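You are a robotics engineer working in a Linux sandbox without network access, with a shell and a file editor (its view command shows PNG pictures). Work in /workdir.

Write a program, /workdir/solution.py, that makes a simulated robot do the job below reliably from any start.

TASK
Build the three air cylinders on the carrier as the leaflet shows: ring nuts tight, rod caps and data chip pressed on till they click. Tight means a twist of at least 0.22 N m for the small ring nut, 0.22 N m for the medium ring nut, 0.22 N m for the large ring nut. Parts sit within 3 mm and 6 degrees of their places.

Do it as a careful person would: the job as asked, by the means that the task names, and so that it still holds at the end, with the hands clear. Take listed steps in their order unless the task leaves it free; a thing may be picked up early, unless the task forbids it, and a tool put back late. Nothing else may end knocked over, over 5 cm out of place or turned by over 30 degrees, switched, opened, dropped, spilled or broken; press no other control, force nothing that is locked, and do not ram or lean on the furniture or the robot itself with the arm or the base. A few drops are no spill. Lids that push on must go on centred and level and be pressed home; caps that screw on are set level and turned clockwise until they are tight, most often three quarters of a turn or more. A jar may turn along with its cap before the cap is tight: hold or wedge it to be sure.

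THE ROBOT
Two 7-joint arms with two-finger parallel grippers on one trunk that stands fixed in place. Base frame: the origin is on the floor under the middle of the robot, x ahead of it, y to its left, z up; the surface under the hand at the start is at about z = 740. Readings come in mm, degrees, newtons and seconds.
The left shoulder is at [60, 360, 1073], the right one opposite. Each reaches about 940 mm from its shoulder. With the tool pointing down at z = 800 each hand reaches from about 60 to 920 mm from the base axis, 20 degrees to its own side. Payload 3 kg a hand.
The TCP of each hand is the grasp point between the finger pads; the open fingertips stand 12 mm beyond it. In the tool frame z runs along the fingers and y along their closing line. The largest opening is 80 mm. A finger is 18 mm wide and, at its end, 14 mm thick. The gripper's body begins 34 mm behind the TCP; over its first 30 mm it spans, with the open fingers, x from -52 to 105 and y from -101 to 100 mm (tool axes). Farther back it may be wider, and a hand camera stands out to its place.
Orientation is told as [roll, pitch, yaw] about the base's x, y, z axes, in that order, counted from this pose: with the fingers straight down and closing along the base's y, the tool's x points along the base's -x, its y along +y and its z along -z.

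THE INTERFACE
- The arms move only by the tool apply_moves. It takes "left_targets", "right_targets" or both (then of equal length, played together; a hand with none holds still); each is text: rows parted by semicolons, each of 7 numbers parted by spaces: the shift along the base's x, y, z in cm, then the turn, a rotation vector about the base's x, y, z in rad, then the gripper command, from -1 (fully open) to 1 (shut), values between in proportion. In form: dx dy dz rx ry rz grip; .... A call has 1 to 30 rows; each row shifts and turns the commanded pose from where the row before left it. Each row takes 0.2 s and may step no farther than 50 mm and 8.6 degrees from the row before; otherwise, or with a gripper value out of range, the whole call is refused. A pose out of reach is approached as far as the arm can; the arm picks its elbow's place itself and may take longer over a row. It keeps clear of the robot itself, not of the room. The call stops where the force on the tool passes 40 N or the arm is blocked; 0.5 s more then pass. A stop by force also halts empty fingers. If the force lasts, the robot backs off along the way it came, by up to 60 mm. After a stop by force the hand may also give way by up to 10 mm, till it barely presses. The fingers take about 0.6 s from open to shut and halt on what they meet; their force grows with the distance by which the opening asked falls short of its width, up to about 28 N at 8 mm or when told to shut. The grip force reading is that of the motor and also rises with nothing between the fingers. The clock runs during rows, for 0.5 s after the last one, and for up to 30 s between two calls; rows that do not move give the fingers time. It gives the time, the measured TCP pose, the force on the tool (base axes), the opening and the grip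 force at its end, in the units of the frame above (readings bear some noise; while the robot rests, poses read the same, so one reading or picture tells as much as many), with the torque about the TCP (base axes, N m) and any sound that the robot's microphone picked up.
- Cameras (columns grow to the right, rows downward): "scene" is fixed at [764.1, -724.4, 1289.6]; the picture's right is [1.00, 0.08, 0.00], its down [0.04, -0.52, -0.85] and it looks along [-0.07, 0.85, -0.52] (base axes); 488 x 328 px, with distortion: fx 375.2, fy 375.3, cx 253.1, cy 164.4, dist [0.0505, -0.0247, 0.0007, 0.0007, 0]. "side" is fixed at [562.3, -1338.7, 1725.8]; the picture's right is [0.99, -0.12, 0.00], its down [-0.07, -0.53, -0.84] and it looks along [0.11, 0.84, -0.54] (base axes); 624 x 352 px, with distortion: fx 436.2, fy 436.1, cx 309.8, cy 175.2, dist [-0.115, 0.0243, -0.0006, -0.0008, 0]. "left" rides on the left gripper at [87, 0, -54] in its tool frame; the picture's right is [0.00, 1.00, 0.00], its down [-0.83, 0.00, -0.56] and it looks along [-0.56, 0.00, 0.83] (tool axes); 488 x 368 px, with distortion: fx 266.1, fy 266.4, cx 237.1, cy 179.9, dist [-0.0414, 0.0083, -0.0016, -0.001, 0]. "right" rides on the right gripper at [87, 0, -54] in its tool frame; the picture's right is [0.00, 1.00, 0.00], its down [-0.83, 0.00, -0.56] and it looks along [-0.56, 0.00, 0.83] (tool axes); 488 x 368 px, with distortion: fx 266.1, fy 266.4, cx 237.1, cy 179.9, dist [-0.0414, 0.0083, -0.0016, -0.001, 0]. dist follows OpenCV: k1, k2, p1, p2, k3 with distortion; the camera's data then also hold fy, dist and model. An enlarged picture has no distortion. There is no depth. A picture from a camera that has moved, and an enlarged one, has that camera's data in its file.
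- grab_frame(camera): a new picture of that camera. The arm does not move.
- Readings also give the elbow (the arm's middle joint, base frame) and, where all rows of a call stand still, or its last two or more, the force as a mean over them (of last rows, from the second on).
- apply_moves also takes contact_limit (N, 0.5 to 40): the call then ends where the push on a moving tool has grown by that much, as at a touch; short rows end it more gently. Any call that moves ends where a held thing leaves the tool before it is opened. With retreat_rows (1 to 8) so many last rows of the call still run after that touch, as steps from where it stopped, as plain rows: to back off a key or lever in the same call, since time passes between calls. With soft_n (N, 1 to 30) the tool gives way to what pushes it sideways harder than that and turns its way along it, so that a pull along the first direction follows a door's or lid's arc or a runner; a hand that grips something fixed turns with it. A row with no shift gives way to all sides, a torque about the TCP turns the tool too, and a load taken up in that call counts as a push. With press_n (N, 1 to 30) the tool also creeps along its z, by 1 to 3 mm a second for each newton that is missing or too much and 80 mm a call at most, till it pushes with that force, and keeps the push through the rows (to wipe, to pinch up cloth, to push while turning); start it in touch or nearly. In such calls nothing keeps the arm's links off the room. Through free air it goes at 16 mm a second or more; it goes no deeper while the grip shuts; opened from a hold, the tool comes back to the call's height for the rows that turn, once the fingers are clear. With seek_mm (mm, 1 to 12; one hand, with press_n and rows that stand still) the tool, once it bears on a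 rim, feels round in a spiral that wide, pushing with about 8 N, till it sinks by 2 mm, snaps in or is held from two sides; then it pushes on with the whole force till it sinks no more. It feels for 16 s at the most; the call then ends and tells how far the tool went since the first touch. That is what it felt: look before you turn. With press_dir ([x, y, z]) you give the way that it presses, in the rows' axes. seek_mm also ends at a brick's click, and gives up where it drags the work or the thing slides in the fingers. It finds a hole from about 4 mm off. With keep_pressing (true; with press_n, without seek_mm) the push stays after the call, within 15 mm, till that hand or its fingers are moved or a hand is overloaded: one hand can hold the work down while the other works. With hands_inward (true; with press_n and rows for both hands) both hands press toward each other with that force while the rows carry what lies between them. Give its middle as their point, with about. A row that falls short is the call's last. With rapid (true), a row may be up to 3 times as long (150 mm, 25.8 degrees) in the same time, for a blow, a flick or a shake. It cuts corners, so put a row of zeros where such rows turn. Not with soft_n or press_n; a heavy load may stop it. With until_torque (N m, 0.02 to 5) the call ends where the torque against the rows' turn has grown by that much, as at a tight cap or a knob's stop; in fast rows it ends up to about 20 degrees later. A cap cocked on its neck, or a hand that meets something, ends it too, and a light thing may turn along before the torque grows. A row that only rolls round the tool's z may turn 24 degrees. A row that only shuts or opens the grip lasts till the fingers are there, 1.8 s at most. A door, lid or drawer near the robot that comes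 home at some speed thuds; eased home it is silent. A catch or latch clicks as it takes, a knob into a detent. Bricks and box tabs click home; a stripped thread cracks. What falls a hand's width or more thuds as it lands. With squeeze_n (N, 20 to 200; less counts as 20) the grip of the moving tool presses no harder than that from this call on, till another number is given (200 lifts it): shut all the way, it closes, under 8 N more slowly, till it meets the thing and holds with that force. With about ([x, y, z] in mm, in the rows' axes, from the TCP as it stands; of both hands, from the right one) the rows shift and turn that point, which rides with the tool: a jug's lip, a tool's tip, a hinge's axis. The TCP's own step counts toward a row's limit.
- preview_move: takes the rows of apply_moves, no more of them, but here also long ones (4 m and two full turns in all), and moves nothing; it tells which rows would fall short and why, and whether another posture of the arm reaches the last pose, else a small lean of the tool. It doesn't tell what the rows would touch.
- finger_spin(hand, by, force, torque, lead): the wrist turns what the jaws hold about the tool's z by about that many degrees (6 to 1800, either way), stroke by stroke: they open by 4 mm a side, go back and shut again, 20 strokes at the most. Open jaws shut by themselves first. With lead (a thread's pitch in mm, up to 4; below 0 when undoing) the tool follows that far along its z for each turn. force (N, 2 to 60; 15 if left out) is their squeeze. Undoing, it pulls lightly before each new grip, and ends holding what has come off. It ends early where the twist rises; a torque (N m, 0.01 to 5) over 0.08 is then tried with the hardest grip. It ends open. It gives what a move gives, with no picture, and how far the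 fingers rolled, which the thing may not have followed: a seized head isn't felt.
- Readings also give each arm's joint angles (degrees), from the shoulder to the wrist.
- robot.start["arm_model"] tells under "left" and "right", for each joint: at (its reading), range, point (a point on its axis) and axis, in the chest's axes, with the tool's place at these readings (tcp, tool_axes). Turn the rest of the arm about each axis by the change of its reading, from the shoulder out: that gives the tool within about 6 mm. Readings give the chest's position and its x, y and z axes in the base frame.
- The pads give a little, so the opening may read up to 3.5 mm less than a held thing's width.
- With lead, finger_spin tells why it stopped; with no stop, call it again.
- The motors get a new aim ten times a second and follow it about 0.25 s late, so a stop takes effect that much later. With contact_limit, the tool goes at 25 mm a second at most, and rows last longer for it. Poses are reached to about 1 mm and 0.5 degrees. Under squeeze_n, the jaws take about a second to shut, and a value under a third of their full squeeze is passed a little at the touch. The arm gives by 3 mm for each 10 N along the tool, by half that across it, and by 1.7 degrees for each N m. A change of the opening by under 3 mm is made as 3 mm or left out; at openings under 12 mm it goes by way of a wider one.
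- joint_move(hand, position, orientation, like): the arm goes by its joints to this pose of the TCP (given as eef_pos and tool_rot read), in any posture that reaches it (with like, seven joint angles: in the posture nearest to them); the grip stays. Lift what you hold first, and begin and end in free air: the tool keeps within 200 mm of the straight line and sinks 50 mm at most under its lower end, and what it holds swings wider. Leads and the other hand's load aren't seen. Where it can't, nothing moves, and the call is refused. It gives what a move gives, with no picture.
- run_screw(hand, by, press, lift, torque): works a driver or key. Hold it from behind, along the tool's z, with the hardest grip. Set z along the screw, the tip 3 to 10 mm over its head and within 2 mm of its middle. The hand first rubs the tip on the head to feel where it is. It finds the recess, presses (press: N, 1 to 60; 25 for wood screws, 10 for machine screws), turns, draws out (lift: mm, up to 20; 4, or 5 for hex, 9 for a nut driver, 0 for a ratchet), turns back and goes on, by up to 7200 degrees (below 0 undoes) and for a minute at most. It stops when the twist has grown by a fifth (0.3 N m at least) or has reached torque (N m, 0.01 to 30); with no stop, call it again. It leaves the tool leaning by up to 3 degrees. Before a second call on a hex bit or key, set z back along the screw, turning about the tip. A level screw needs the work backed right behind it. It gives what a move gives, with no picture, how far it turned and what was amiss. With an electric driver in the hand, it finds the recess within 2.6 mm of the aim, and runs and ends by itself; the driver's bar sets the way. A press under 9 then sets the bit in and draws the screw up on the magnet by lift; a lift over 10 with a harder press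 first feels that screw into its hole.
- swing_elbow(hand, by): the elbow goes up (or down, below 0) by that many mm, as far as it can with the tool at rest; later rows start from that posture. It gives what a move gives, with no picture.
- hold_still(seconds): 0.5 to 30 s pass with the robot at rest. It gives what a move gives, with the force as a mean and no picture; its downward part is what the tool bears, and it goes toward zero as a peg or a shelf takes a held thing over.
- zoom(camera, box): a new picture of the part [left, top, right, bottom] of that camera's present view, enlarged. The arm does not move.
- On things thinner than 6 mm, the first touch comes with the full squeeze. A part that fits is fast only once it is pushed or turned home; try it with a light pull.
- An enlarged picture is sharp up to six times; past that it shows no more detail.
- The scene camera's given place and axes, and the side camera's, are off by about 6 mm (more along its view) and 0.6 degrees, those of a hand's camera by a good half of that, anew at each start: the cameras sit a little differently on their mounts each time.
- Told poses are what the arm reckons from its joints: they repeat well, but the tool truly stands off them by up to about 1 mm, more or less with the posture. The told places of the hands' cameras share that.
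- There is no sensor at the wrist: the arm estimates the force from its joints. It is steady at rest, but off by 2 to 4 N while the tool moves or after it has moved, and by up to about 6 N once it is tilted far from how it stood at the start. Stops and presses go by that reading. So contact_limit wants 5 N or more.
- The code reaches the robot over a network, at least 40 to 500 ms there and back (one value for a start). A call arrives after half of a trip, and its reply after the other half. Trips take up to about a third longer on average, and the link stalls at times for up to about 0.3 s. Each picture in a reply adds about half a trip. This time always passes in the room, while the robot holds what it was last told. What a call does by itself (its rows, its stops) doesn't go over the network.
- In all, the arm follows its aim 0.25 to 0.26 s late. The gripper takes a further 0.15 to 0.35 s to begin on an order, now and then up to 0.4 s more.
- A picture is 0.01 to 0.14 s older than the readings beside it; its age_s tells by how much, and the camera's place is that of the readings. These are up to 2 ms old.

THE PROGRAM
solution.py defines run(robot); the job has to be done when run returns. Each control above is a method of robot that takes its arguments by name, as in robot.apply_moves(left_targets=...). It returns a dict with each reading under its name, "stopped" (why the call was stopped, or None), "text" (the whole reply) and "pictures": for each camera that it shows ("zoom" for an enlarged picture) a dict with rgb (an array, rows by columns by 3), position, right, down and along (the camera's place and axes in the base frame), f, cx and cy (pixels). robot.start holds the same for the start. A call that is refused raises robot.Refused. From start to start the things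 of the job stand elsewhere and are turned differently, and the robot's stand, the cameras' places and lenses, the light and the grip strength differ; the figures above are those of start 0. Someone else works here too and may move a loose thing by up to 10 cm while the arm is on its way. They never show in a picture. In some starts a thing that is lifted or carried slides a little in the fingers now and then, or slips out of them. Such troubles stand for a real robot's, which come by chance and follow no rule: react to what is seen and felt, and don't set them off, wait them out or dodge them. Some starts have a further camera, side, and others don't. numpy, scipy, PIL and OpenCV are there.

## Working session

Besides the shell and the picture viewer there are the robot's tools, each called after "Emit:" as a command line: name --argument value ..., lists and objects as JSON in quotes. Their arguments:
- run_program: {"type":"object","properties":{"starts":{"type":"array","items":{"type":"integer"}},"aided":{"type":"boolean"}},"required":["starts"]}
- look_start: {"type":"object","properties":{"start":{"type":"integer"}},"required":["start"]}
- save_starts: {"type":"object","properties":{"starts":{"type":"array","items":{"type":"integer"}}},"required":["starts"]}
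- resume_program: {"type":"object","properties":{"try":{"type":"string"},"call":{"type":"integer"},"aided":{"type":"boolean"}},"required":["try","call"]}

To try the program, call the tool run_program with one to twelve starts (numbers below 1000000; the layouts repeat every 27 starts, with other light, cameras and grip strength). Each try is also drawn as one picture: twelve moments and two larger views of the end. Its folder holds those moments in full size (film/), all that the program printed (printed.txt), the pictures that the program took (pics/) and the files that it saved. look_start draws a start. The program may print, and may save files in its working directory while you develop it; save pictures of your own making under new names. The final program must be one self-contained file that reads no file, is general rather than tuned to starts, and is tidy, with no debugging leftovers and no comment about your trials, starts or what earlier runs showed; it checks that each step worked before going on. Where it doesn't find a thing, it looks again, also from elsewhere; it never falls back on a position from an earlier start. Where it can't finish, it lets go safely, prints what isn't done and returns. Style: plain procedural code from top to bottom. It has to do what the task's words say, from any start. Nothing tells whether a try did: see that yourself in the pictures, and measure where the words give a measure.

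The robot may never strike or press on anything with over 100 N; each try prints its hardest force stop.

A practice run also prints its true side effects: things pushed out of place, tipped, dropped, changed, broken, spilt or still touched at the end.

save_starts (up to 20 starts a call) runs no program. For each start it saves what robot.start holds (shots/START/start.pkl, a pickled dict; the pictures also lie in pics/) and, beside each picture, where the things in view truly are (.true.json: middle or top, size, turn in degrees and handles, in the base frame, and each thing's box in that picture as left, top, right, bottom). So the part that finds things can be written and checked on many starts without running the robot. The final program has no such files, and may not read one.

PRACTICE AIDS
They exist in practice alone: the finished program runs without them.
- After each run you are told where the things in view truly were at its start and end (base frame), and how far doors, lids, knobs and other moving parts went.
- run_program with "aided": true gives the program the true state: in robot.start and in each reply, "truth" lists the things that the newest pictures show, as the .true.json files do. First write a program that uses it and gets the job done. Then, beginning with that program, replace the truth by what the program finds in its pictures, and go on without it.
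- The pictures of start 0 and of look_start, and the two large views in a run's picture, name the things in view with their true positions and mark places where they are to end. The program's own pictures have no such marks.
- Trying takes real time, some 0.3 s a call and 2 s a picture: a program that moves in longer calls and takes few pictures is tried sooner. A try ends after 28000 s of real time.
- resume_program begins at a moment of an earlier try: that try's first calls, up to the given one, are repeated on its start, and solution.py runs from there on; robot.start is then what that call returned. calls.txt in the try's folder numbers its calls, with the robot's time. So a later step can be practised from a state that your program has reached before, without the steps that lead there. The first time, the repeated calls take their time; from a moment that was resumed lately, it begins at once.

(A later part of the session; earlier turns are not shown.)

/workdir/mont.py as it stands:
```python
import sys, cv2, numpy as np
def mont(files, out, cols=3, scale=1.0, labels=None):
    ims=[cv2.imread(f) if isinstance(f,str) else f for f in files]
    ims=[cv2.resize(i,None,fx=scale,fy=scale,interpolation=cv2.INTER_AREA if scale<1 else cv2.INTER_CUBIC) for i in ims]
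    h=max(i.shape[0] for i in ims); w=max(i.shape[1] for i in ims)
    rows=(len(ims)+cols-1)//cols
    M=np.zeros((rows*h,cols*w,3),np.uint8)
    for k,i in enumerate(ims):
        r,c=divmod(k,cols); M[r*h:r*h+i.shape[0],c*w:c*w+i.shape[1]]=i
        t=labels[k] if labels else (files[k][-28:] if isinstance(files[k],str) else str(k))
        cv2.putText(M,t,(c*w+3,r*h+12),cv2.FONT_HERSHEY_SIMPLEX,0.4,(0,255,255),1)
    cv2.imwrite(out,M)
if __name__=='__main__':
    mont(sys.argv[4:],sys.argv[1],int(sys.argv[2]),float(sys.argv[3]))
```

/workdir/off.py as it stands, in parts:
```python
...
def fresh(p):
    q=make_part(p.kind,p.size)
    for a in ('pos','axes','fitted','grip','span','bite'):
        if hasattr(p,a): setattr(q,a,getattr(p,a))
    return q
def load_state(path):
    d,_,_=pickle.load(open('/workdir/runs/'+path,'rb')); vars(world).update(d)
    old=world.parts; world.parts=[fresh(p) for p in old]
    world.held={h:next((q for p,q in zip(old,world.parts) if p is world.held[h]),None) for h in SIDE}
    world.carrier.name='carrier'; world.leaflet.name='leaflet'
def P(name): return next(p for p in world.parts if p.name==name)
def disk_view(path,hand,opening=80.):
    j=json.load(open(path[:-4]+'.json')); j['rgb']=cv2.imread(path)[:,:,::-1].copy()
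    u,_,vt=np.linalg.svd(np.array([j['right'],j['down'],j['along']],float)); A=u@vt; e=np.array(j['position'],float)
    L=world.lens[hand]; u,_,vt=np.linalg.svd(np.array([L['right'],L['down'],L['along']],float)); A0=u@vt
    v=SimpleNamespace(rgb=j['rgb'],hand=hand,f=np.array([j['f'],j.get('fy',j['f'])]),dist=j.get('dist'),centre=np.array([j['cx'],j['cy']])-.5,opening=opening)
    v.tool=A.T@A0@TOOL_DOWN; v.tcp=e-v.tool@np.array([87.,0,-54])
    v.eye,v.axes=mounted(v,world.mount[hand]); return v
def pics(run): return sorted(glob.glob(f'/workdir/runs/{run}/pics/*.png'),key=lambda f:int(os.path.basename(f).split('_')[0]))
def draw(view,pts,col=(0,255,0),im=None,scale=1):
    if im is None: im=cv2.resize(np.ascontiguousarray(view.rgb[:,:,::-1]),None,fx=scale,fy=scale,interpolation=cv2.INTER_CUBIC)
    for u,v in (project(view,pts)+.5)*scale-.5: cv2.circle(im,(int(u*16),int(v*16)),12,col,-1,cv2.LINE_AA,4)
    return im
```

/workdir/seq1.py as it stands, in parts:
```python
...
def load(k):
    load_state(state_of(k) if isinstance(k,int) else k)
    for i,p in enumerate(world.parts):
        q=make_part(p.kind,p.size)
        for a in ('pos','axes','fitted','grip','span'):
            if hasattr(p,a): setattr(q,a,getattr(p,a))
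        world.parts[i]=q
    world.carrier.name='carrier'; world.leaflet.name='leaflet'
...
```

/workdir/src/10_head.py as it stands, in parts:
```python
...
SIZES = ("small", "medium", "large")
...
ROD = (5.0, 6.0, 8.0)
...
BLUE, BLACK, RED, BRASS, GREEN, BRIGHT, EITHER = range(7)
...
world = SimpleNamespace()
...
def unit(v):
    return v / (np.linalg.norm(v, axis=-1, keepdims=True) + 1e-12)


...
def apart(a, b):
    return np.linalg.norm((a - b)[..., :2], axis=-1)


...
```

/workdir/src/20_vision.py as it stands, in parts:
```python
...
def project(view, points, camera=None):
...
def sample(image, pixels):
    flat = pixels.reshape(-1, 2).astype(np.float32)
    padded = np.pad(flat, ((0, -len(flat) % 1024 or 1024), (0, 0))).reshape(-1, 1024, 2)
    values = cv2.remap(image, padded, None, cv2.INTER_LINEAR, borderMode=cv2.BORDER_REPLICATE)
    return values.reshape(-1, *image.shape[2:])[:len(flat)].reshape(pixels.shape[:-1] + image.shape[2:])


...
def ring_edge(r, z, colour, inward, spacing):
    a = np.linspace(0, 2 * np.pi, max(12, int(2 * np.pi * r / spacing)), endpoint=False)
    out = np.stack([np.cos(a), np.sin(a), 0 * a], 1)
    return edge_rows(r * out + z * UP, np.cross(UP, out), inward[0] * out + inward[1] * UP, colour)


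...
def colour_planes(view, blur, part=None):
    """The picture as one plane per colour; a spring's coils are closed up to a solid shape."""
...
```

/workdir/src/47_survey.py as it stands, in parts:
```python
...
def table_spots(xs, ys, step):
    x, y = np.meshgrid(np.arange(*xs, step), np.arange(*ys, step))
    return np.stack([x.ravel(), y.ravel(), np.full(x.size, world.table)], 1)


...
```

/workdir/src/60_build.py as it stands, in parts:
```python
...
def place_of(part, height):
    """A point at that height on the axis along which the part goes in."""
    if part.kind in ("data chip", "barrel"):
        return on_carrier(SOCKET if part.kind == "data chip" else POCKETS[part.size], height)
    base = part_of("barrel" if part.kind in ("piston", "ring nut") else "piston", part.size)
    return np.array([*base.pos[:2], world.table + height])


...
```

```bash
cd /workdir && python3 mont.py tmp/m.png 3 1 runs/036_start29/fits/070.jpg runs/036_start29/fits/076.jpg runs/036_start29/fits/082.jpg && grep -n "fit 7[0-9] \|fit 8[0-3] " runs/036_start29/log.txt | cut -c1-160; cat drops.py; python3 drops.py 040 | cut -c1-200
```

```text
137:   fit 70 small spring sup=0.00 pos=[765.51 242.16 795.18] d=[-0.04 -0.12 -0.67] tilt=[-0. -0.] yaw=0.2
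138:   fit 71 small spring sup=0.00 pos=[765.55 242.28 833.17] d=[ 0.    0.   -2.67] tilt=[0. 0.] yaw=0.2
140:   fit 72 medium spring sup=0.92 pos=[ 621.72 -156.63  739.85] d=[ 0.38 -0.38 -0.  ] tilt=[-0. -0.] yaw=167.4
141:   fit 73 medium spring sup=0.86 pos=[ 621.94 -156.17  739.85] d=[ 0.09  0.3  -0.  ] tilt=[-0.  0.] yaw=167.4
142:   fit 74 medium spring (held) sup=0.91 pos=[ 622.4  -156.29  753.55] d=[ 0.42 -0.26 -0.49] tilt=[-0.3   0.08] yaw=167.4
144:   fit 75 medium spring (held) sup=0.82 pos=[766.64 161.38 869.17] d=[ 0.14  0.   -0.08] tilt=[-0.23  0.23] yaw=-152.7
149:   fit 76 medium spring sup=0.00 pos=[766.65 160.77 794.85] d=[-0.06 -0.02 -1.  ] tilt=[-0. -0.] yaw=0.2
150:   fit 77 medium spring sup=0.07 pos=[766.75 160.96 837.49] d=[0.03 0.18 1.42] tilt=[0. 0.] yaw=0.2
152:   fit 78 large spring sup=0.90 pos=[591.81 -69.49 739.85] d=[ 0.34  0.12 -0.  ] tilt=[-0. -0.] yaw=-144.6
153:   fit 79 large spring sup=0.73 pos=[592.06 -69.06 739.84] d=[ 0.   0.1 -0. ] tilt=[-0.  0.] yaw=-144.6
154:   fit 80 large spring (held) sup=0.91 pos=[592.61 -69.5  753.69] d=[ 0.76 -0.54 -0.95] tilt=[-0.39  0.27] yaw=-144.6
156:   fit 81 large spring (held) sup=0.91 pos=[766.09  70.34 868.79] d=[ 0.06  0.02 -0.11] tilt=[-0.74 -0.22] yaw=-108.1
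161:   fit 82 large spring sup=0.00 pos=[765.85  69.27 794.47] d=[-0.08 -0.01 -1.38] tilt=[-0. -0.] yaw=0.2
162:   fit 83 large spring sup=0.00 pos=[765.93  69.29 836.79] d=[0. 0. 0.] tilt=[0. 0.] yaw=0.2
import sys,glob,re
for d in sys.argv[1:]:
  for f in sorted(glob.glob(f'runs/{d}*/log.txt')):
    print('==',f.split('/')[1])
    L=open(f).read().splitlines()
    for l in L:
        if l.startswith('DROP'): print('  '+re.sub(r'\.\d+','',l))
        elif l.startswith('!!! LOST'): print('    lost',l[9:].split('[')[0],re.search(r'\] \[(\d+)\]',l)[1])
        elif l.startswith('   T {'):
            t=eval(l[5:]); print('      T',t['name'],t['centre'],'tilt',t['tilt'])
        elif l.startswith('!!! FOUND'): print('      '+re.sub(r'(\d\d)\.\d+',r'\1',l[4:]))
        elif l.startswith(('stopped','Traceback')) or 'afresh' in l: print('   ***',l[:120])
== 040_start10
  DROP data chip row 7 of 10 [720 203 770]
    lost data chip  60
      FOUND data chip [721 202 762 ] [ 0.07 -0.03 -1.  ]
    lost data chip  92
      FOUND data chip [608 164 749] [-0.76 -0.65  0.  ]
    lost data chip  117
      FOUND data chip [595 174 748] [ 0. -0.  1.]
   *** stopped: FAIL data chip the data chip does not click on
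  DROP medium barrel row 8 of 22 [676  91 862 ]
    lost medium barrel  205
      T medium barrel [592.0, -53.0, 760.0] tilt 91
      FOUND medium barrel [592  -52 760] [ 0.46  0.89 -0.02]
    lost medium barrel  234
      T medium barrel [590.0, -74.0, 771.0] tilt 0
      FOUND medium barrel [590 -73  771] [-0. -0.  1.]
    lost medium barrel  249
      T medium barrel [551.0, -36.0, 771.0] tilt 0
      FOUND medium barrel [551 -35 771] [-0. -0.  1.]
  DROP large barrel row 4 of 13 [748  38 778]
    lost large barrel  305
      T large barrel [733.0, -23.0, 776.0] tilt 16
      FOUND large barrel [733 -22 775] [ 0.09 -0.26  0.96]
  DROP small piston row 15 of 18 [765 242 826]
    lost small piston  370
      T small piston [766.0, 243.0, 810.0] tilt 0
   *** stopped: FAIL small piston the small piston is nowhere to be seen
  DROP medium piston row 12 of 18 [765 160 840]
    lost medium piston  499
      T medium piston [531.0, 248.0, 747.0] tilt 89
   *** stopped: FAIL medium piston the medium piston is nowhere to be seen
  DROP large spring row 8 of 21 [694    1 825]
    lost large spring  645
      T medium piston [479.0, 263.0, 11.0] tilt 97
      T large spring [664.0, -17.0, 757.0] tilt 0
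      FOUND large spring [664 -16  756] [-0. -0.  1.]
  DROP large guide bush row 20 of 29 [741  92 883]
    lost large guide bush  676
      T medium piston [479.0, 263.0, 11.0] tilt 97
      T large guide bush [693.0, 137.0, 758.0] tilt 27
      FOUND large guide bush [692 137  758] [-0.46 -0.    0.89]
  DROP large ring nut row 8 of 23 [691 -38 808]
    lost large ring nut  743
      T medium piston [479.0, 263.0, 11.0] tilt 97
      FOUND large ring nut [666 -79 748] [ 0. -0.  1.]
  DROP large rod cap row 19 of 32 [699 144 835]
    lost large rod cap  808
      T medium piston [479.0, 263.0, 11.0] tilt 97
      FOUND large rod cap [633  153 748] [-0.  0. -1.]
    lost large rod cap  831
      T medium piston [479.0, 263.0, 11.0] tilt 97
      FOUND large rod cap [602 151 752] [ 0.96 -0.29  0.  ]
    lost large rod cap  855
      T medium piston [479.0, 263.0, 11.0] tilt 97
      FOUND large rod cap [579 154 748] [-0. -0.  1.]
== 040_start12
  DROP data chip row 12 of 16 [721 201 770]
    lost data chip  61
      FOUND data chip [772 243 761] [ 1.    0.06 -0.04]
   *** stopped: FAIL data chip neither hand can get at the data chip
  DROP small barrel row 9 of 13 [804 342 776]
    lost small barrel  85
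      T small barrel [841.0, 329.0, 757.0] tilt 91
      FOUND small barrel [841  329 757] [ 0.32 -0.95 -0.02]
    lost small barrel  111
      T small barrel [554.0, 127.0, 771.0] tilt 0
      FOUND small barrel [554 126 771] [-0. -0.  1.]
   *** the small barrel does not go in; taking it afresh
   *** the small barrel does not go in; taking it afresh
   *** the small barrel does not go in; taking it afresh
   *** the small barrel does not go in; taking it afresh
   *** the small barrel does not go in; taking it afresh
   *** stopped: FAIL small barrel the small barrel could not be fitted
  DROP large barrel row 4 of 13 [752   38 779]
    lost large barrel  393
      T small barrel [769.0, 212.0, 776.0] tilt 90
      T large barrel [732.0, -23.0, 776.0] tilt 15
      FOUND large barrel [732 -23 776] [-0.03 -0.25  0.97]
    lost large barrel  433
      T small barrel [769.0, 212.0, 776.0] tilt 90
      T large barrel [289.0, -39.0, 44.0] tilt 159
   *** stopped: FAIL large barrel the large barrel is nowhere to be seen
  DROP medium piston row 10 of 17 [762 160 837 ]
    lost medium piston  563
      T small barrel [769.0, 212.0, 776.0] tilt 90
      T medium piston [722.0, 173.0, 800.0] tilt 0
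      T large barrel [292.0, 18.0, 24.0] tilt 91
      FOUND medium piston [722 172 800] [-0.  0.  1.]
  DROP medium spring row 18 of 21 [766 159 870]
    lost medium spring  620
      T small barrel [769.0, 212.0, 776.0] tilt 90
      T medium spring [764.0, 158.0, 791.0] tilt 0
      T large barrel [292.0, 18.0, 24.0] tilt 91
   *** stopped: FAIL medium spring the medium spring is nowhere to be seen
== 040_start5
  DROP data chip row 15 of 17 [722 199 771]
    lost data chip  57
      FOUND data chip [721 201 764] [-0.07  0.03  1.  ]
    lost medium barrel  146
      T medium barrel [613.0, 62.0, 771.0] tilt 0
      FOUND medium barrel [613  60 772.  ] [-0.  0.  1.]
  DROP large barrel row 7 of 16 [737  50  787]
    lost large barrel  177
      T large barrel [673.0, 24.0, 777.0] tilt 17
      FOUND large barrel [674  23 778] [-0.3   0.1   0.95]
  DROP small piston row 20 of 23 [766 240 827 ]
    lost small piston  236
      T small piston [766.0, 241.0, 810.0] tilt 0
   *** stopped: FAIL small piston the small piston is nowhere to be seen
    lost large piston  384
      T large piston [605.0, 212.0, 788.0] tilt 0
      FOUND large piston [605 211  789.  ] [-0.  0.  1.]
  DROP large spring row 14 of 22 [756   57 885]
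    lost large spring  449
      T large spring [720.0, 21.0, 769.0] tilt 0
      FOUND large spring [721  20  770 ] [ 0.  0. -1.]
    lost large spring  476
      T large spring [627.0, -3.0, 752.0] tilt 90
      FOUND large spring [627  -3.68 753] [ 0.38 -0.92 -0.  ]
    lost large spring  502
      T large spring [611.0, 18.0, 757.0] tilt 180
      FOUND large spring [611  17 757 ] [ 0. -0.  1.]
    lost medium guide bush  535
      T medium guide bush [627.0, 275.0, 751.0] tilt 0
      T large spring [767.0, 68.0, 791.0] tilt 180
      FOUND medium guide bush [628 274 752.  ] [-0. -0.  1.]
  DROP large guide bush row 17 of 29 [709 131 852 ]
    lost large guide bush  568
      T large spring [767.0, 68.0, 791.0] tilt 180
      T large guide bush [684.0, 168.0, 754.0] tilt 9
      FOUND large guide bush [684 167 754] [-0.16 -0.    0.99]
  DROP medium ring nut row 17 of 26 [750 189 885]
    lost medium ring nut  620
      T large spring [767.0, 68.0, 791.0] tilt 180
      T medium ring nut [716.0, 244.0, 760.0] tilt 0
   *** stopped: FAIL medium ring nut the small piston is nowhere to be seen
  DROP large ring nut row 11 of 20 [739  49 884]
    lost large ring nut  768
      T large spring [767.0, 68.0, 791.0] tilt 180
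      FOUND large ring nut [707  20  757] [-0.26 -0.17  0.95]
== 040_start6
  DROP medium piston row 7 of 16 [734 175 842.  ]
    lost medium piston  178
      T medium piston [629.0, 179.0, 751.0] tilt 97
      FOUND medium piston [630 178  752] [-0.96 -0.26 -0.11]
  DROP small spring row 7 of 22 [687  330 796]
    lost small spring  254
      T small spring [672.0, 400.0, 749.0] tilt 90
      FOUND small spring [669 403 750] [-0.47 -0.88 -0.  ]
    lost small spring  290
      T small spring [566.0, 388.0, 757.0] tilt 180
      FOUND small spring [566 390 757] [-0.  0.  1.]
  DROP small guide bush row 15 of 19 [765 242.   871]
    lost small guide bush  377
      T small spring [766.0, 240.0, 791.0] tilt 180
      T small guide bush [641.0, 435.0, 753.0] tilt 116
      FOUND small guide bush [628 392  754] [ 0.66  0.61 -0.44]
    lost small guide bush  421
      T small spring [766.0, 240.0, 791.0] tilt 180
      T small guide bush [631.0, 381.0, 751.0] tilt 0
      FOUND small guide bush [631 383 751] [-0. -0.  1.]
  DROP large guide bush row 20 of 30 [767  68 871]
    lost large guide bush  478
      T small spring [766.0, 240.0, 791.0] tilt 180
      T large guide bush [766.0, 69.0, 860.0] tilt 9
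   *** stopped: FAIL large guide bush the large guide bush is nowhere to be seen
  DROP small ring nut row 11 of 27 [649 160 783]
    lost small ring nut  578
      T small spring [766.0, 240.0, 791.0] tilt 180
      T large guide bush [766.0, 69.0, 860.0] tilt 9
      T small ring nut [611.0, 118.0, 748.0] tilt 0
   *** stopped: FAIL small ring nut the large guide bush is nowhere to be seen
== 040_start7
  DROP data chip row 5 of 12 [719 200 780]
    lost data chip  60
      FOUND data chip [690 165 748] [ 0. -0.  1.]
  DROP small barrel row 9 of 12 [765 242 772]
    lost small barrel  97
      T small barrel [766.0, 242.0, 783.0] tilt 0
      FOUND small barrel [766 243 783] [-0.01  0.    1.  ]
    lost medium barrel  146
      T medium barrel [593.0, 21.0, 771.0] tilt 0
      FOUND medium barrel [593  20 770] [ 0. -0.  1.]
  DROP large barrel row 9 of 12 [765  70 771]
    lost large barrel  186
      T large barrel [766.0, 68.0, 783.0] tilt 0
      FOUND large barrel [766  69 783] [-0.01 -0.02  1.  ]
  DROP small piston row 6 of 19 [685 182 790]
    lost small piston  226
      T small piston [581.0, 142.0, 749.0] tilt 95
      FOUND small piston [581 143  748] [-0.99  0.1  -0.09]
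    lost small piston  305
      T small piston [599.0, 133.0, 749.0] tilt 95
      FOUND small piston [598 134 748] [-0.92  0.39 -0.09]
    lost small piston  342
      T small piston [625.0, 112.0, 788.0] tilt 0
      FOUND small piston [625 112 787] [-0. -0.  1.]
  DROP medium piston row 13 of 17 [766 161 826]
    lost medium piston  376
      T medium piston [817.0, 188.0, 758.0] tilt 105
      FOUND medium piston [816 189 759] [ 0.9  -0.36 -0.26]
   *** stopped: FAIL medium piston there is no room to set the medium piston down
  DROP small guide bush row 10 of 18 [754  247 882]
    lost small guide bush  466
      T small guide bush [695.0, 267.0, 756.0] tilt 59
      T medium piston [817.0, 192.0, 758.0] tilt 105
   *** stopped: FAIL small guide bush the medium piston is nowhere to be seen
  DROP large guide bush row 20 of 29 [768  67 870]
    lost large guide bush  600
      T small guide bush [695.0, 267.0, 756.0] tilt 59
      T medium piston [817.0, 192.0, 758.0] tilt 105
      T large guide bush [766.0, 67.0, 819.0] tilt 0
   *** stopped: FAIL large guide bush the medium piston is nowhere to be seen
== 040_start9
  DROP small barrel row 6 of 13 [767  243 783]
    lost small barrel  80
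      T small barrel [805.0, 356.0, 757.0] tilt 91
      FOUND small barrel [805 356 756] [ 0.18  0.98 -0.02]
  DROP medium barrel row 8 of 13 [764 159 777 ]
    lost medium barrel  146
      T medium barrel [754.0, 155.0, 791.0] tilt 0
      FOUND medium barrel [754  155 790] [-0.  0.  1.]
  DROP large barrel row 7 of 12 [766  67 777]
    lost large barrel  184
      T large barrel [757.0, 54.0, 791.0] tilt 0
      FOUND large barrel [757  54 790] [-0.  0.  1.]
  DROP small piston row 12 of 20 [754 235  839]
    lost small piston  221
      T small piston [607.0, 203.0, 749.0] tilt 95
      FOUND small piston [607 203 748] [-1.    0.   -0.09]
  DROP medium piston row 13 of 19 [766 160 840]
    lost medium piston  281
      T medium piston [820.0, 196.0, 758.0] tilt 105
      FOUND medium piston [970 245  775 ] [ 0.68 -0.19  0.71]
   *** stopped: FAIL medium piston neither hand can get at the medium piston
  DROP large piston row 12 of 21 [745  93 844]
    lost large piston  332
      T medium piston [820.0, 196.0, 758.0] tilt 105
      T large piston [634.0, 141.0, 755.0] tilt 98
      FOUND large piston [634 141 754] [-0.99 -0.   -0.15]
  DROP small spring row 11 of 20 [749 269 885]
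    lost small spring  389
      T small spring [778.0, 330.0, 749.0] tilt 90
      T medium piston [820.0, 196.0, 758.0] tilt 105
      FOUND small spring [859 516 750] [-0.93  0.37  0.04]
  DROP large spring row 7 of 19 [727  -5 842 ]
    lost large spring  444
      T small spring [765.0, 241.0, 791.0] tilt 180
      T medium piston [820.0, 196.0, 758.0] tilt 105
      T large spring [694.0, -54.0, 752.0] tilt 90
      FOUND large spring [696 -53 751] [-0.93 -0.36 -0.  ]
    lost large spring  495
      T small spring [765.0, 241.0, 791.0] tilt 180
      T medium piston [820.0, 196.0, 758.0] tilt 105
      T large spring [625.0, 65.0, 757.0] tilt 0
      FOUND large spring [625  65 756] [-0. -0.  1.]
  DROP small guide bush row 17 of 21 [766 243 871]
    lost small guide bush  530
      T small spring [765.0, 241.0, 791.0] tilt 180
      T small guide bush [733.0, 350.0, 755.0] tilt 41
      T medium piston [820.0, 196.0, 758.0] tilt 105
      FOUND small guide bush [732 350  756] [-0.02 -0.66  0.75]
  DROP large guide bush row 13 of 27 [678 133  812 ]
    lost large guide bush  587
      T small spring [765.0, 241.0, 791.0] tilt 180
      T medium piston [820.0, 196.0, 758.0] tilt 105
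      T large guide bush [650.0, 162.0, 751.0] tilt 0
      FOUND large guide bush [650 161 750] [-0. -0.  1.]
  DROP large ring nut row 16 of 20 [766  67 869]
    lost large ring nut  680
      T small spring [766.0, 241.0, 791.0] tilt 180
      T medium piston [820.0, 196.0, 758.0] tilt 105
   *** stopped: FAIL large ring nut the large ring nut is nowhere to be seen
  DROP small rod cap row 14 of 25 [721 186  864]
    lost small rod cap  805
      T small spring [766.0, 241.0, 791.0] tilt 180
      T medium piston [820.0, 196.0, 758.0] tilt 105
      T small rod cap [625.0, 135.0, 749.0] tilt 90
      FOUND small rod cap [625 134 749] [0.58 0.82 0.02]
    lost small rod cap  830
      T small spring [766.0, 241.0, 791.0] tilt 180
      T medium piston [820.0, 196.0, 758.0] tilt 105
      T small rod cap [608.0, 113.0, 748.0] tilt 0
      FOUND small rod cap [608 113 748] [-0. -0.  1.]
```

View /workdir/tmp/m.png

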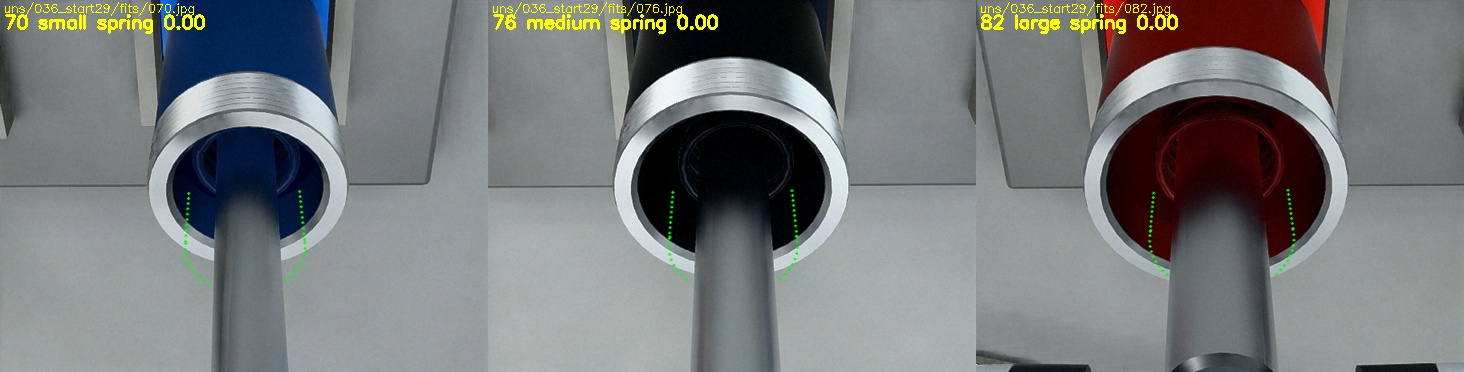

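```bash
cd /workdir && cat off.py; sed -n 1,60p bench4.py; ls runs/040_start5 | head -30; ls runs/040_start5/pics | sed -n 1,8p; cat runs/040_start5/pics/$(ls runs/040_start5/pics | grep zoom.json | head -1); ls runs | tail -50 | tr '\n' ' '
```

```text
import sys,pickle,json,glob,time,os
exec(''.join(open(f).read() for f in sorted(glob.glob('/workdir/src/*.py'))))
np.set_printoptions(precision=2,suppress=True,linewidth=200)
def fresh(p):
    q=make_part(p.kind,p.size)
    for a in ('pos','axes','fitted','grip','span','bite'):
        if hasattr(p,a): setattr(q,a,getattr(p,a))
    return q
def load_state(path):
    d,_,_=pickle.load(open('/workdir/runs/'+path,'rb')); vars(world).update(d)
    old=world.parts; world.parts=[fresh(p) for p in old]
    world.held={h:next((q for p,q in zip(old,world.parts) if p is world.held[h]),None) for h in SIDE}
    world.carrier.name='carrier'; world.leaflet.name='leaflet'
def P(name): return next(p for p in world.parts if p.name==name)
def disk_view(path,hand,opening=80.):
    j=json.load(open(path[:-4]+'.json')); j['rgb']=cv2.imread(path)[:,:,::-1].copy()
    u,_,vt=np.linalg.svd(np.array([j['right'],j['down'],j['along']],float)); A=u@vt; e=np.array(j['position'],float)
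    L=world.lens[hand]; u,_,vt=np.linalg.svd(np.array([L['right'],L['down'],L['along']],float)); A0=u@vt
    v=SimpleNamespace(rgb=j['rgb'],hand=hand,f=np.array([j['f'],j.get('fy',j['f'])]),dist=j.get('dist'),centre=np.array([j['cx'],j['cy']])-.5,opening=opening)
    v.tool=A.T@A0@TOOL_DOWN; v.tcp=e-v.tool@np.array([87.,0,-54])
    v.eye,v.axes=mounted(v,world.mount[hand]); return v
def pics(run): return sorted(glob.glob(f'/workdir/runs/{run}/pics/*.png'),key=lambda f:int(os.path.basename(f).split('_')[0]))
def draw(view,pts,col=(0,255,0),im=None,scale=1):
    if im is None: im=cv2.resize(np.ascontiguousarray(view.rgb[:,:,::-1]),None,fx=scale,fy=scale,interpolation=cv2.INTER_CUBIC)
    for u,v in (project(view,pts)+.5)*scale-.5: cv2.circle(im,(int(u*16),int(v*16)),12,col,-1,cv2.LINE_AA,4)
    return im
exec(open('bench.py').read().split("if __name__")[0])
def go(run,call,end,name,c,state=None,want=None):
    load_state(state or f'{run}/state_lost{call}.pkl'); p=P(name); p.pos=None; p.fitted=False; world.close_ups=[]; world.held={h:None for h in SIDE}
    hand='left'; out=[]
    for f in pics(run):
        n=int(os.path.basename(f).split('_')[0])
        if not call<n<=end: continue
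        if f.endswith(('left.png','right.png')): hand=os.path.basename(f)[:-4].split('_')[1]; continue
        if not f.endswith('zoom.png'): continue
        v=disk_view(f,hand)
        if v.tcp[2]<world.table+250: continue
        h,w_=v.rgb.shape[:2]; ray=np.array([*((np.array([w_/2,h/2])-v.centre)/v.f),1])@v.axes; place=v.eye+ray*(world.table+p.radius*.7-v.eye[2])/ray[2]
        if taken(place): continue
        views=sights_of(place,v)
        if want and n not in want: continue
        s,pos,axes,w=identify(views,p,place,True)
        if s<.55: continue
        hd=copy(w); hd.pos,hd.axes,hd.sides=pos,axes,[]
        hs=fit_part(hd,views,(.1,)*3+(.1,)*3,pivot=middle(hd))[2]
        out.append(f'{n}/{len(views)}:{s:.2f},h{hs:.2f},e{np.linalg.norm(middle(hd)-c):.0f}')
    print(run,' '.join(out),flush=True)
if sys.argv[1]=='a':
  go('037_start50',170,300,'small piston',np.array([709.1,168.3,758.3]),'038_start50/state_large_barrel.pkl',(212,218,222,223,234,268,270,272,288,290))
  go('039_start50',152,160,'small piston',np.array([601,134,749]))
  go('028_start22',157,170,'small piston',np.array([574,66,749]))
  go('031_start25',165,180,'small piston',np.array([602,160,749]))
  go('031_start3',285,296,'medium piston',np.array([666,298,751]))
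else:
  go('031_start20',355,460,'small piston',np.array([569,-25,749]),None,(388,390,407,425,434,446))
  go('031_start18',179,290,'small piston',np.array([726,108,761]),None,(249,273,285))
  go('035_start18',179,290,'small piston',np.array([726,108,761]),'031_start18/state_lost179.pkl')
calls.txt
film
film.png
fits
log.txt
pics
printed.txt
solution.py
state_data_chip.pkl
state_fail356.pkl
state_fail742.pkl
state_large_barrel.pkl
state_large_guide_bush.pkl
state_large_piston.pkl
state_large_ring_nut.pkl
state_large_rod_cap.pkl
state_large_spring.pkl
state_lost146.pkl
state_lost177.pkl
state_lost236.pkl
state_lost384.pkl
state_lost449.pkl
state_lost476.pkl
state_lost502.pkl
state_lost535.pkl
state_lost568.pkl
state_lost57.pkl
state_lost620.pkl
state_lost768.pkl
state_medium_barrel.pkl
000_left.json
000_left.png
000_right.json
000_right.png
000_scene.json
000_scene.png
000_side.json
000_side.png
{"position": [594.9, 77.5, 938.5], "right": [0.0005, 1.0, 0.0018], "down": [0.8271, -0.0014, 0.562], "along": [0.562, 0.0011, -0.8271], "f": 701.5, "cx": 125.0, "cy": 76.4, "age_s": 0.043}028_start22 028_start23 028_start3 028_start4 029_start19 030_start19 031_start15 031_start18 031_start20 031_start23 031_start24 031_start25 031_start26 031_start3 032_start15 033_start20 034_start26 035_start18 036_start29 036_start30 036_start31 036_start32 036_start33 036_start34 036_start35 036_start36 036_start37 036_start38 036_start39 036_start40 037_start41 037_start42 037_start43 037_start44 037_start45 037_start46 037_start47 037_start48 037_start49 037_start50 037_start51 037_start52 038_start50 039_start50 040_start10 040_start12 040_start5 040_start6 040_start7 040_start9 
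```

```bash
cd /workdir && cat > sp1.py <<'EOF'
exec(open('off.py').read())
def ridge(view,part,show=False):
    plane=colour_planes(view,.8)[...,BRIGHT]+6
    best=[]
    for top in np.arange(31,35.1,.5):
      for r in (part.width/2-.4,part.width/2-.8,part.width/2-1.2):
        ring=ring_edge(r,top,EITHER,(1,0),.7)
        ring=ring[ring[:,6:9]@part.axes.T@unit((view.eye-part.pos)*[1,1,0])>-.2]
        a,b,c=(sample(plane,project(view,part.pos+(ring[:,:3]+by*ring[:,6:9])@part.axes.T)) for by in (-1.5,0,1.5))
        best.append((np.median(np.log(b/np.maximum(a,c))),top,round(part.width/2-r,1)))
    return max(best)
for run in sorted(glob.glob('runs/036_*')+glob.glob('runs/031_start2*')):
    run=run[5:]; out=[]
    for k in ('piston','spring'):
      for s in SIZES:
        try: d,calls,n=pickle.load(open(f'runs/{run}/state_{s}_{k}.pkl','rb'))
        except FileNotFoundError: continue
        load_state(f'{run}/state_{s}_{k}.pkl')
        fs=[f for f in pics(run) if f.endswith('zoom.png') and int(os.path.basename(f).split('_')[0])<=calls]
        v=disk_view(fs[-1 if k=='piston' else -2],'left')
        sp=P(f'{s} spring'); sp.pos=place_of(sp,34); sp.axes=np.eye(3)
        r=ridge(v,sp); out.append(f'{r[0]:.2f}({r[1]},{r[2]})' if k=='spring' else f'{r[0]:.2f}')
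    print(run,' '.join(out))
EOF
python3 sp1.py
```

```text
031_start20 
031_start23 -0.00 -0.01 0.00(35.0,1.2) 0.00(34.0,0.8)
031_start24 0.00 -0.02 0.00 -0.04(34.5,0.8) -0.06(35.0,1.2) 0.00(35.0,1.2)
031_start25 0.00 -0.02 0.00 -0.00(31.0,0.4) -0.00(31.5,0.4) -0.00(31.0,0.4)
031_start26 
036_start29 0.00 0.00 -0.01 -0.15(31.0,0.8) -0.00(34.5,1.2) -0.00(32.5,0.8)
036_start30 0.00 -0.00 -0.03 0.04(34.0,0.8) 0.00(35.0,1.2) 0.00(35.0,1.2)
036_start31 -0.01 -0.04 -0.01 -0.00(33.5,1.2) -0.01(31.5,0.4) 0.00(35.0,1.2)
036_start32 0.00 -0.00 0.00 0.03(31.5,1.2) -0.00(32.0,1.2) 0.00(35.0,1.2)
036_start33 0.00 -0.00 0.00 0.03(32.5,0.4) 0.00(34.5,0.4) 0.00(35.0,1.2)
036_start34 -0.02 -0.00 -0.00 -0.01(34.0,0.4) -0.11(35.0,1.2) 0.00(35.0,1.2)
036_start35 0.00 -0.01 0.00 -0.03(33.0,0.4) 0.00(35.0,1.2) -0.00(32.0,1.2)
036_start36 -0.00 -0.00 0.00 0.03(32.5,1.2) -0.04(35.0,1.2) 0.00(35.0,1.2)
036_start37 0.00 -0.00 -0.01 0.07(32.0,0.4) 0.00(35.0,1.2) 0.00(35.0,0.8)
036_start38 -0.01 -0.02 -0.04 -0.00(34.0,0.8) -0.00(34.5,0.8) 0.00(35.0,1.2)
036_start39 -0.05 -0.00 0.00 0.01(31.0,0.8) -0.01(32.5,0.4) -0.01(35.0,1.2)
036_start40 -0.01 0.00 0.00 -0.01(34.5,0.4) -0.00(32.5,1.2) 0.00(35.0,1.2)
```

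```bash
cd /workdir && cat > sp2.py <<'EOF'
exec(open('off.py').read())
ims=[]
for run in ('036_start29','036_start33','036_start38'):
  load_state(f'{run}/state_large_spring.pkl'); seen=set()
  for f in sorted(glob.glob(f'runs/{run}/fits/*.pkl')):
    part,views,spread,frame,pivot,parts,res=pickle.load(open(f,'rb'))
    if part.kind!='spring' or not part.fitted or part.name in seen: continue
    seen.add(part.name)
    v=SimpleNamespace(**views[0]); sp=fresh(part); sp.pos=np.array([*part.pos[:2],world.table+34])
    v.rgb=np.clip(255*(v.rgb/255.)**.55,0,255).astype(np.uint8)
    im=None
    for top,col in ((33.3,(0,255,0)),):
        im=draw(v,sp.pos+ring_edge(sp.width/2-.8,top,0,(1,0),4)[:,:3],col,im)
    ims.append(im)
cv2.imwrite('tmp/m.png',np.vstack([np.hstack(ims[i:i+3]) for i in (0,3,6)]))
EOF
python3 sp2.py
```

```text
(no output)
```

View /workdir/tmp/m.png

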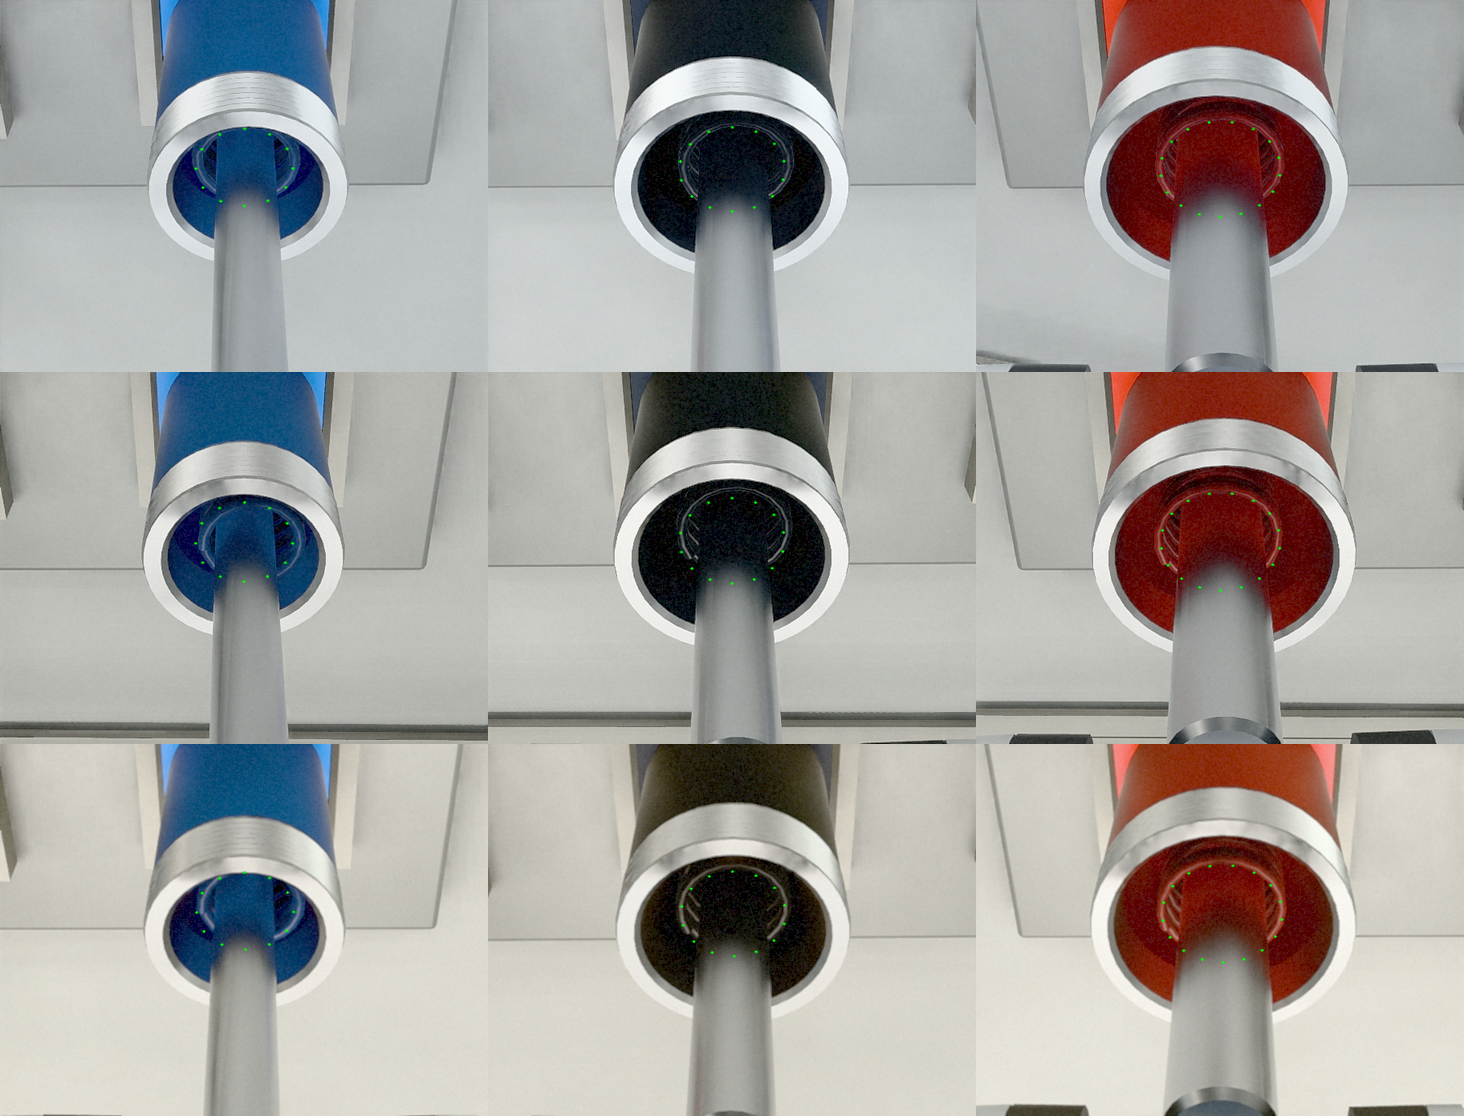

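```bash
cd /workdir && cat > sp1.py <<'EOF'
exec(open('off.py').read())
def ridge(view,part):
    plane=colour_planes(view,.8)[...,BRIGHT]+6
    ring=ring_edge(part.width/2-.8,part.height+1,EITHER,(1,0),.7)
    ring=ring[np.abs(ring[:,:3]@view.axes[0])>ROD[part.size]+1]
    shifts=table_spots((-2,2.1),(-2,2.1),.4)*[1,1,0]
    a,b,c=(sample(plane,project(view,part.pos+shifts[:,None]+ring[:,:3]+by*ring[:,6:9])) for by in (-1.2,0,1.2))
    return np.median(np.log(b/np.maximum(a,c)),1).max()
for run in sorted(glob.glob('runs/036_*')+glob.glob('runs/031_start2*')+glob.glob('runs/028_*')):
    run=run[5:]; out=[]
    try: load_state(f'{run}/state_large_spring.pkl')
    except FileNotFoundError: continue
    seen=set()
    for f in sorted(glob.glob(f'runs/{run}/fits/*.pkl')):
        part,views,spread,frame,pivot,parts,res=pickle.load(open(f,'rb'))
        if part.kind!='spring' or not part.fitted or part.name in seen: continue
        seen.add(part.name); sp=fresh(part); sp.pos=np.array([*part.pos[:2],world.table+34])
        out.append(f'{ridge(SimpleNamespace(**views[0]),sp):.2f}')
    out.append('|')
    for s in SIZES:
        try: d,calls,n=pickle.load(open(f'runs/{run}/state_{s}_piston.pkl','rb'))
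        except FileNotFoundError: continue
        load_state(f'{run}/state_{s}_piston.pkl')
        sp=P(f'{s} spring'); sp.pos=place_of(sp,34); sp.axes=np.eye(3)
        fs=[f for f in pics(run) if f.endswith('zoom.png') and int(os.path.basename(f).split('_')[0])<=calls+1]
        v=disk_view(fs[-1],'left'); out.append(f'{ridge(v,sp):.2f}({v.tcp[2]-world.table:.0f},{apart(v.tcp,sp.pos):.0f})')
    print(run,' '.join(out))
EOF
python3 sp1.py
```

```text
028_start15 0.69 1.15 0.68 | 0.00(87,175) -0.00(103,277) 0.00(87,289)
028_start16 0.45 0.87 0.65 | -0.00(72,225) -0.02(90,91) -0.01(132,174)
028_start17 0.40 0.92 0.64 | 0.00(57,343) -0.00(124,165) 0.00(125,309)
028_start18 0.44 0.48 0.48 | 0.00(72,254) 0.00(124,270) 0.00(124,353)
028_start19 0.84 1.50 0.94 | 0.00(88,173) -0.00(125,160) 0.00(125,254)
028_start2 0.75 1.22 0.70 | -0.03(90,208) -0.00(124,239) -0.03(132,174)
028_start20 0.57 0.55 0.58 | 0.00(90,324) -0.00(123,292) -0.01(131,174)
028_start21 0.78 0.97 0.80 | -0.02(90,173) 0.00(88,280) 0.00(124,302)
028_start22 0.28 0.72 0.53 | 0.00(270,230) -0.00(71,167) -0.01(133,175)
028_start23 0.42 1.08 0.78 | 0.00(88,174) -0.00(102,316) 0.00(89,324)
028_start3 0.78 1.19 0.75 | -0.02(90,81) -0.01(90,94) -0.01(132,174)
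028_start4 0.39 0.65 0.49 | -0.00(89,230) -0.02(89,92) 0.00(123,277)
031_start23 0.61 0.71 | -0.00(123,377) -0.00(131,174)
031_start24 0.69 0.78 0.57 | 0.00(57,329) -0.03(131,82) 0.00(124,187)
031_start25 0.59 0.95 0.71 | -0.01(52,194) -0.01(132,81) 0.00(270,239)
036_start29 0.61 0.73 0.61 | 0.00(89,174) 0.00(123,242) -0.01(130,173)
036_start30 0.67 0.88 0.57 | 0.00(57,284) -0.00(124,254) 0.00(125,314)
036_start31 0.82 1.17 0.68 | -0.01(90,84) -0.01(91,92) -0.02(133,173)
036_start32 0.69 0.90 0.63 | 0.00(72,336) -0.00(124,282) 0.00(125,325)
036_start33 0.67 1.16 0.77 | 0.00(90,317) -0.00(125,285) 0.00(125,263)
036_start34 0.83 1.20 0.73 | -0.01(89,303) -0.00(124,185) -0.00(124,272)
036_start35 0.70 1.07 0.70 | 0.00(90,305) 0.00(124,173) 0.00(124,312)
036_start36 0.54 1.04 0.57 | -0.00(57,305) -0.00(124,201) 0.00(124,341)
036_start37 0.73 1.22 0.82 | 0.00(89,174) -0.00(125,163) 0.00(124,313)
036_start38 0.82 1.33 0.80 | -0.02(90,81) -0.02(90,90) -0.01(174,175)
036_start39 0.60 0.97 0.69 | -0.01(89,173) -0.00(89,177) 0.00(124,272)
036_start40 0.70 1.17 0.71 | -0.00(58,273) 0.00(125,198) 0.00(125,313)
```

```bash
cd /workdir && cat > sp3.py <<'EOF'
exec(open('sp1.py').read().split('for run in')[0])
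for run in sorted(glob.glob('runs/036_*')):
    run=run[5:]; out=[]
    load_state(f'{run}/state_large_spring.pkl')
    for s in SIZES:
        sp=P(f'{s} spring'); sp.pos=place_of(sp,34); sp.axes=np.eye(3); row=[]
        for f in pics(run):
            if not f.endswith('zoom.png'): continue
            j=json.load(open(f[:-4]+'.json')); e=np.array(j['position'])
            if abs(apart(e,sp.pos)-87)>6: continue
            v=disk_view(f,'left')
            if apart(v.tcp,sp.pos)<6 and 110<v.tcp[2]-world.table<180: row.append(f'{v.tcp[2]-world.table:.0f}:{ridge(v,sp):.2f}')
            if len(row)>6: break
        out.append(' '.join(row))
    print(run,' | '.join(out))
EOF
python3 sp3.py
```

```text
036_start29 171:-0.18 130:-0.02 130:-0.01 162:-0.15 129:0.61 129:0.62 152:-0.09 | 173:-0.05 130:0.01 130:-0.01 163:-0.07 130:0.85 130:0.75 151:0.72 | 172:-0.00 131:-0.01 131:-0.01 162:-0.03 130:0.62 130:0.57 152:0.53
036_start30 144:0.01 144:0.00 166:-0.27 131:0.60 131:0.54 154:-0.08 113:-0.01 | 175:-0.11 133:0.02 133:-0.00 167:-0.03 132:0.85 132:0.75 153:0.74 | 176:-0.02 133:-0.01 133:-0.01 164:0.01 130:0.53 130:0.47 154:0.45
036_start31 175:-0.08 133:-0.01 133:0.02 165:-0.14 131:0.79 131:0.70 154:-0.01 | 175:-0.08 133:0.02 133:-0.00 168:-0.05 132:1.18 132:1.03 153:1.05 | 176:-0.01 133:-0.02 133:-0.01 164:-0.00 130:0.67 130:0.55 153:0.61
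036_start32 175:-0.09 132:0.01 132:0.01 164:-0.33 129:0.72 129:0.67 155:-0.09 | 175:-0.02 133:-0.00 133:-0.00 164:-0.07 130:0.90 130:0.79 155:0.86 | 176:-0.01 132:-0.01 132:-0.00 165:-0.01 130:0.66 130:0.55 155:0.49
036_start33 174:-0.12 132:-0.00 132:0.02 163:-0.09 130:0.71 130:0.57 153:0.15 | 175:-0.03 132:-0.01 132:-0.00 162:-0.04 131:1.15 131:0.97 153:1.09 | 175:-0.00 132:-0.02 132:-0.01 163:0.00 130:0.75 130:0.67 153:0.58
036_start34 173:-0.09 132:-0.00 132:0.00 162:-0.03 129:0.81 129:0.70 153:-0.07 | 174:-0.04 131:-0.00 131:0.02 164:-0.12 130:1.25 130:1.04 153:1.06 | 173:-0.00 131:-0.04 131:-0.01 165:0.01 131:0.69 130:0.58 152:0.54
036_start35 174:-0.13 131:-0.01 131:0.03 165:-0.03 129:0.65 129:0.56 154:0.06 | 174:-0.08 131:0.03 131:0.01 164:-0.18 129:1.08 129:1.00 152:0.89 | 175:-0.01 133:-0.02 133:-0.01 164:-0.01 130:0.69 130:0.55 151:0.45
036_start36 174:-0.13 132:-0.02 132:0.01 164:-0.13 130:0.62 129:0.56 154:0.13 | 174:-0.02 132:-0.02 132:-0.01 165:-0.07 130:0.93 130:0.82 154:0.83 | 176:-0.00 133:-0.01 133:-0.01 164:-0.02 131:0.55 131:0.48 154:0.50
036_start37 174:-0.08 132:-0.01 132:-0.01 164:-0.33 131:0.80 131:0.75 154:0.00 | 175:-0.08 132:-0.00 132:-0.00 162:-0.05 129:1.23 129:1.20 153:1.05 | 176:-0.00 133:-0.02 133:-0.02 164:-0.01 130:0.83 130:0.73 153:0.67
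036_start38 174:-0.08 131:-0.01 131:-0.02 163:0.00 128:0.82 128:0.77 153:0.02 | 174:-0.06 130:-0.04 130:-0.03 163:-0.10 130:1.33 130:1.25 152:0.87 | 175:-0.01 131:0.01 131:0.01 163:-0.01 130:0.85 130:0.66 152:0.62
036_start39 176:-0.06 133:-0.02 133:-0.02 162:0.00 129:0.58 129:0.54 154:0.01 | 172:-0.09 130:-0.02 130:-0.01 163:-0.10 129:0.99 129:0.82 154:0.90 | 173:-0.01 129:-0.01 130:0.00 162:-0.04 130:0.75 130:0.62 153:0.59
036_start40 175:-0.09 132:-0.00 132:-0.01 165:-0.27 131:0.71 131:0.60 155:0.09 | 176:-0.10 132:0.00 132:-0.02 164:-0.04 130:1.16 130:1.00 153:0.92 | 176:-0.00 132:-0.02 132:-0.02 165:-0.02 130:0.73 130:0.64 153:0.53
```

```bash
cd /workdir && grep -h "slipped" runs/0{28,31,36}_*/log.txt runs/037_*/printed.txt | sed 's/;.*//' | sort | uniq -c | sort -rn; for f in runs/0{28,31,36}_*/log.txt runs/037_*/printed.txt; do echo "$(echo $f | cut -d/ -f2): $(grep -h 'slipped' $f | sed 's/ slipped.*//; s/the //' | tr '\n' ',')"; done | column -c 200
```

```text
      6 the medium guide bush slipped out of the fingers
      4 the small ring nut slipped out of the fingers
      4 the medium barrel slipped out of the fingers
      3 the small piston slipped out of the fingers
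      3 the large guide bush slipped out of the fingers
      2 the small rod cap slipped out of the fingers
      2 the small guide bush slipped out of the fingers
      2 the medium rod cap slipped out of the fingers
      2 the medium ring nut slipped out of the fingers
      2 the large ring nut slipped out of the fingers
      1 the small spring slipped out of the fingers
      1 the small barrel slipped out of the fingers
      1 the medium piston slipped out of the fingers
      1 the large spring slipped out of the fingers
      1 the large piston slipped out of the fingersbash: column: command not found
```

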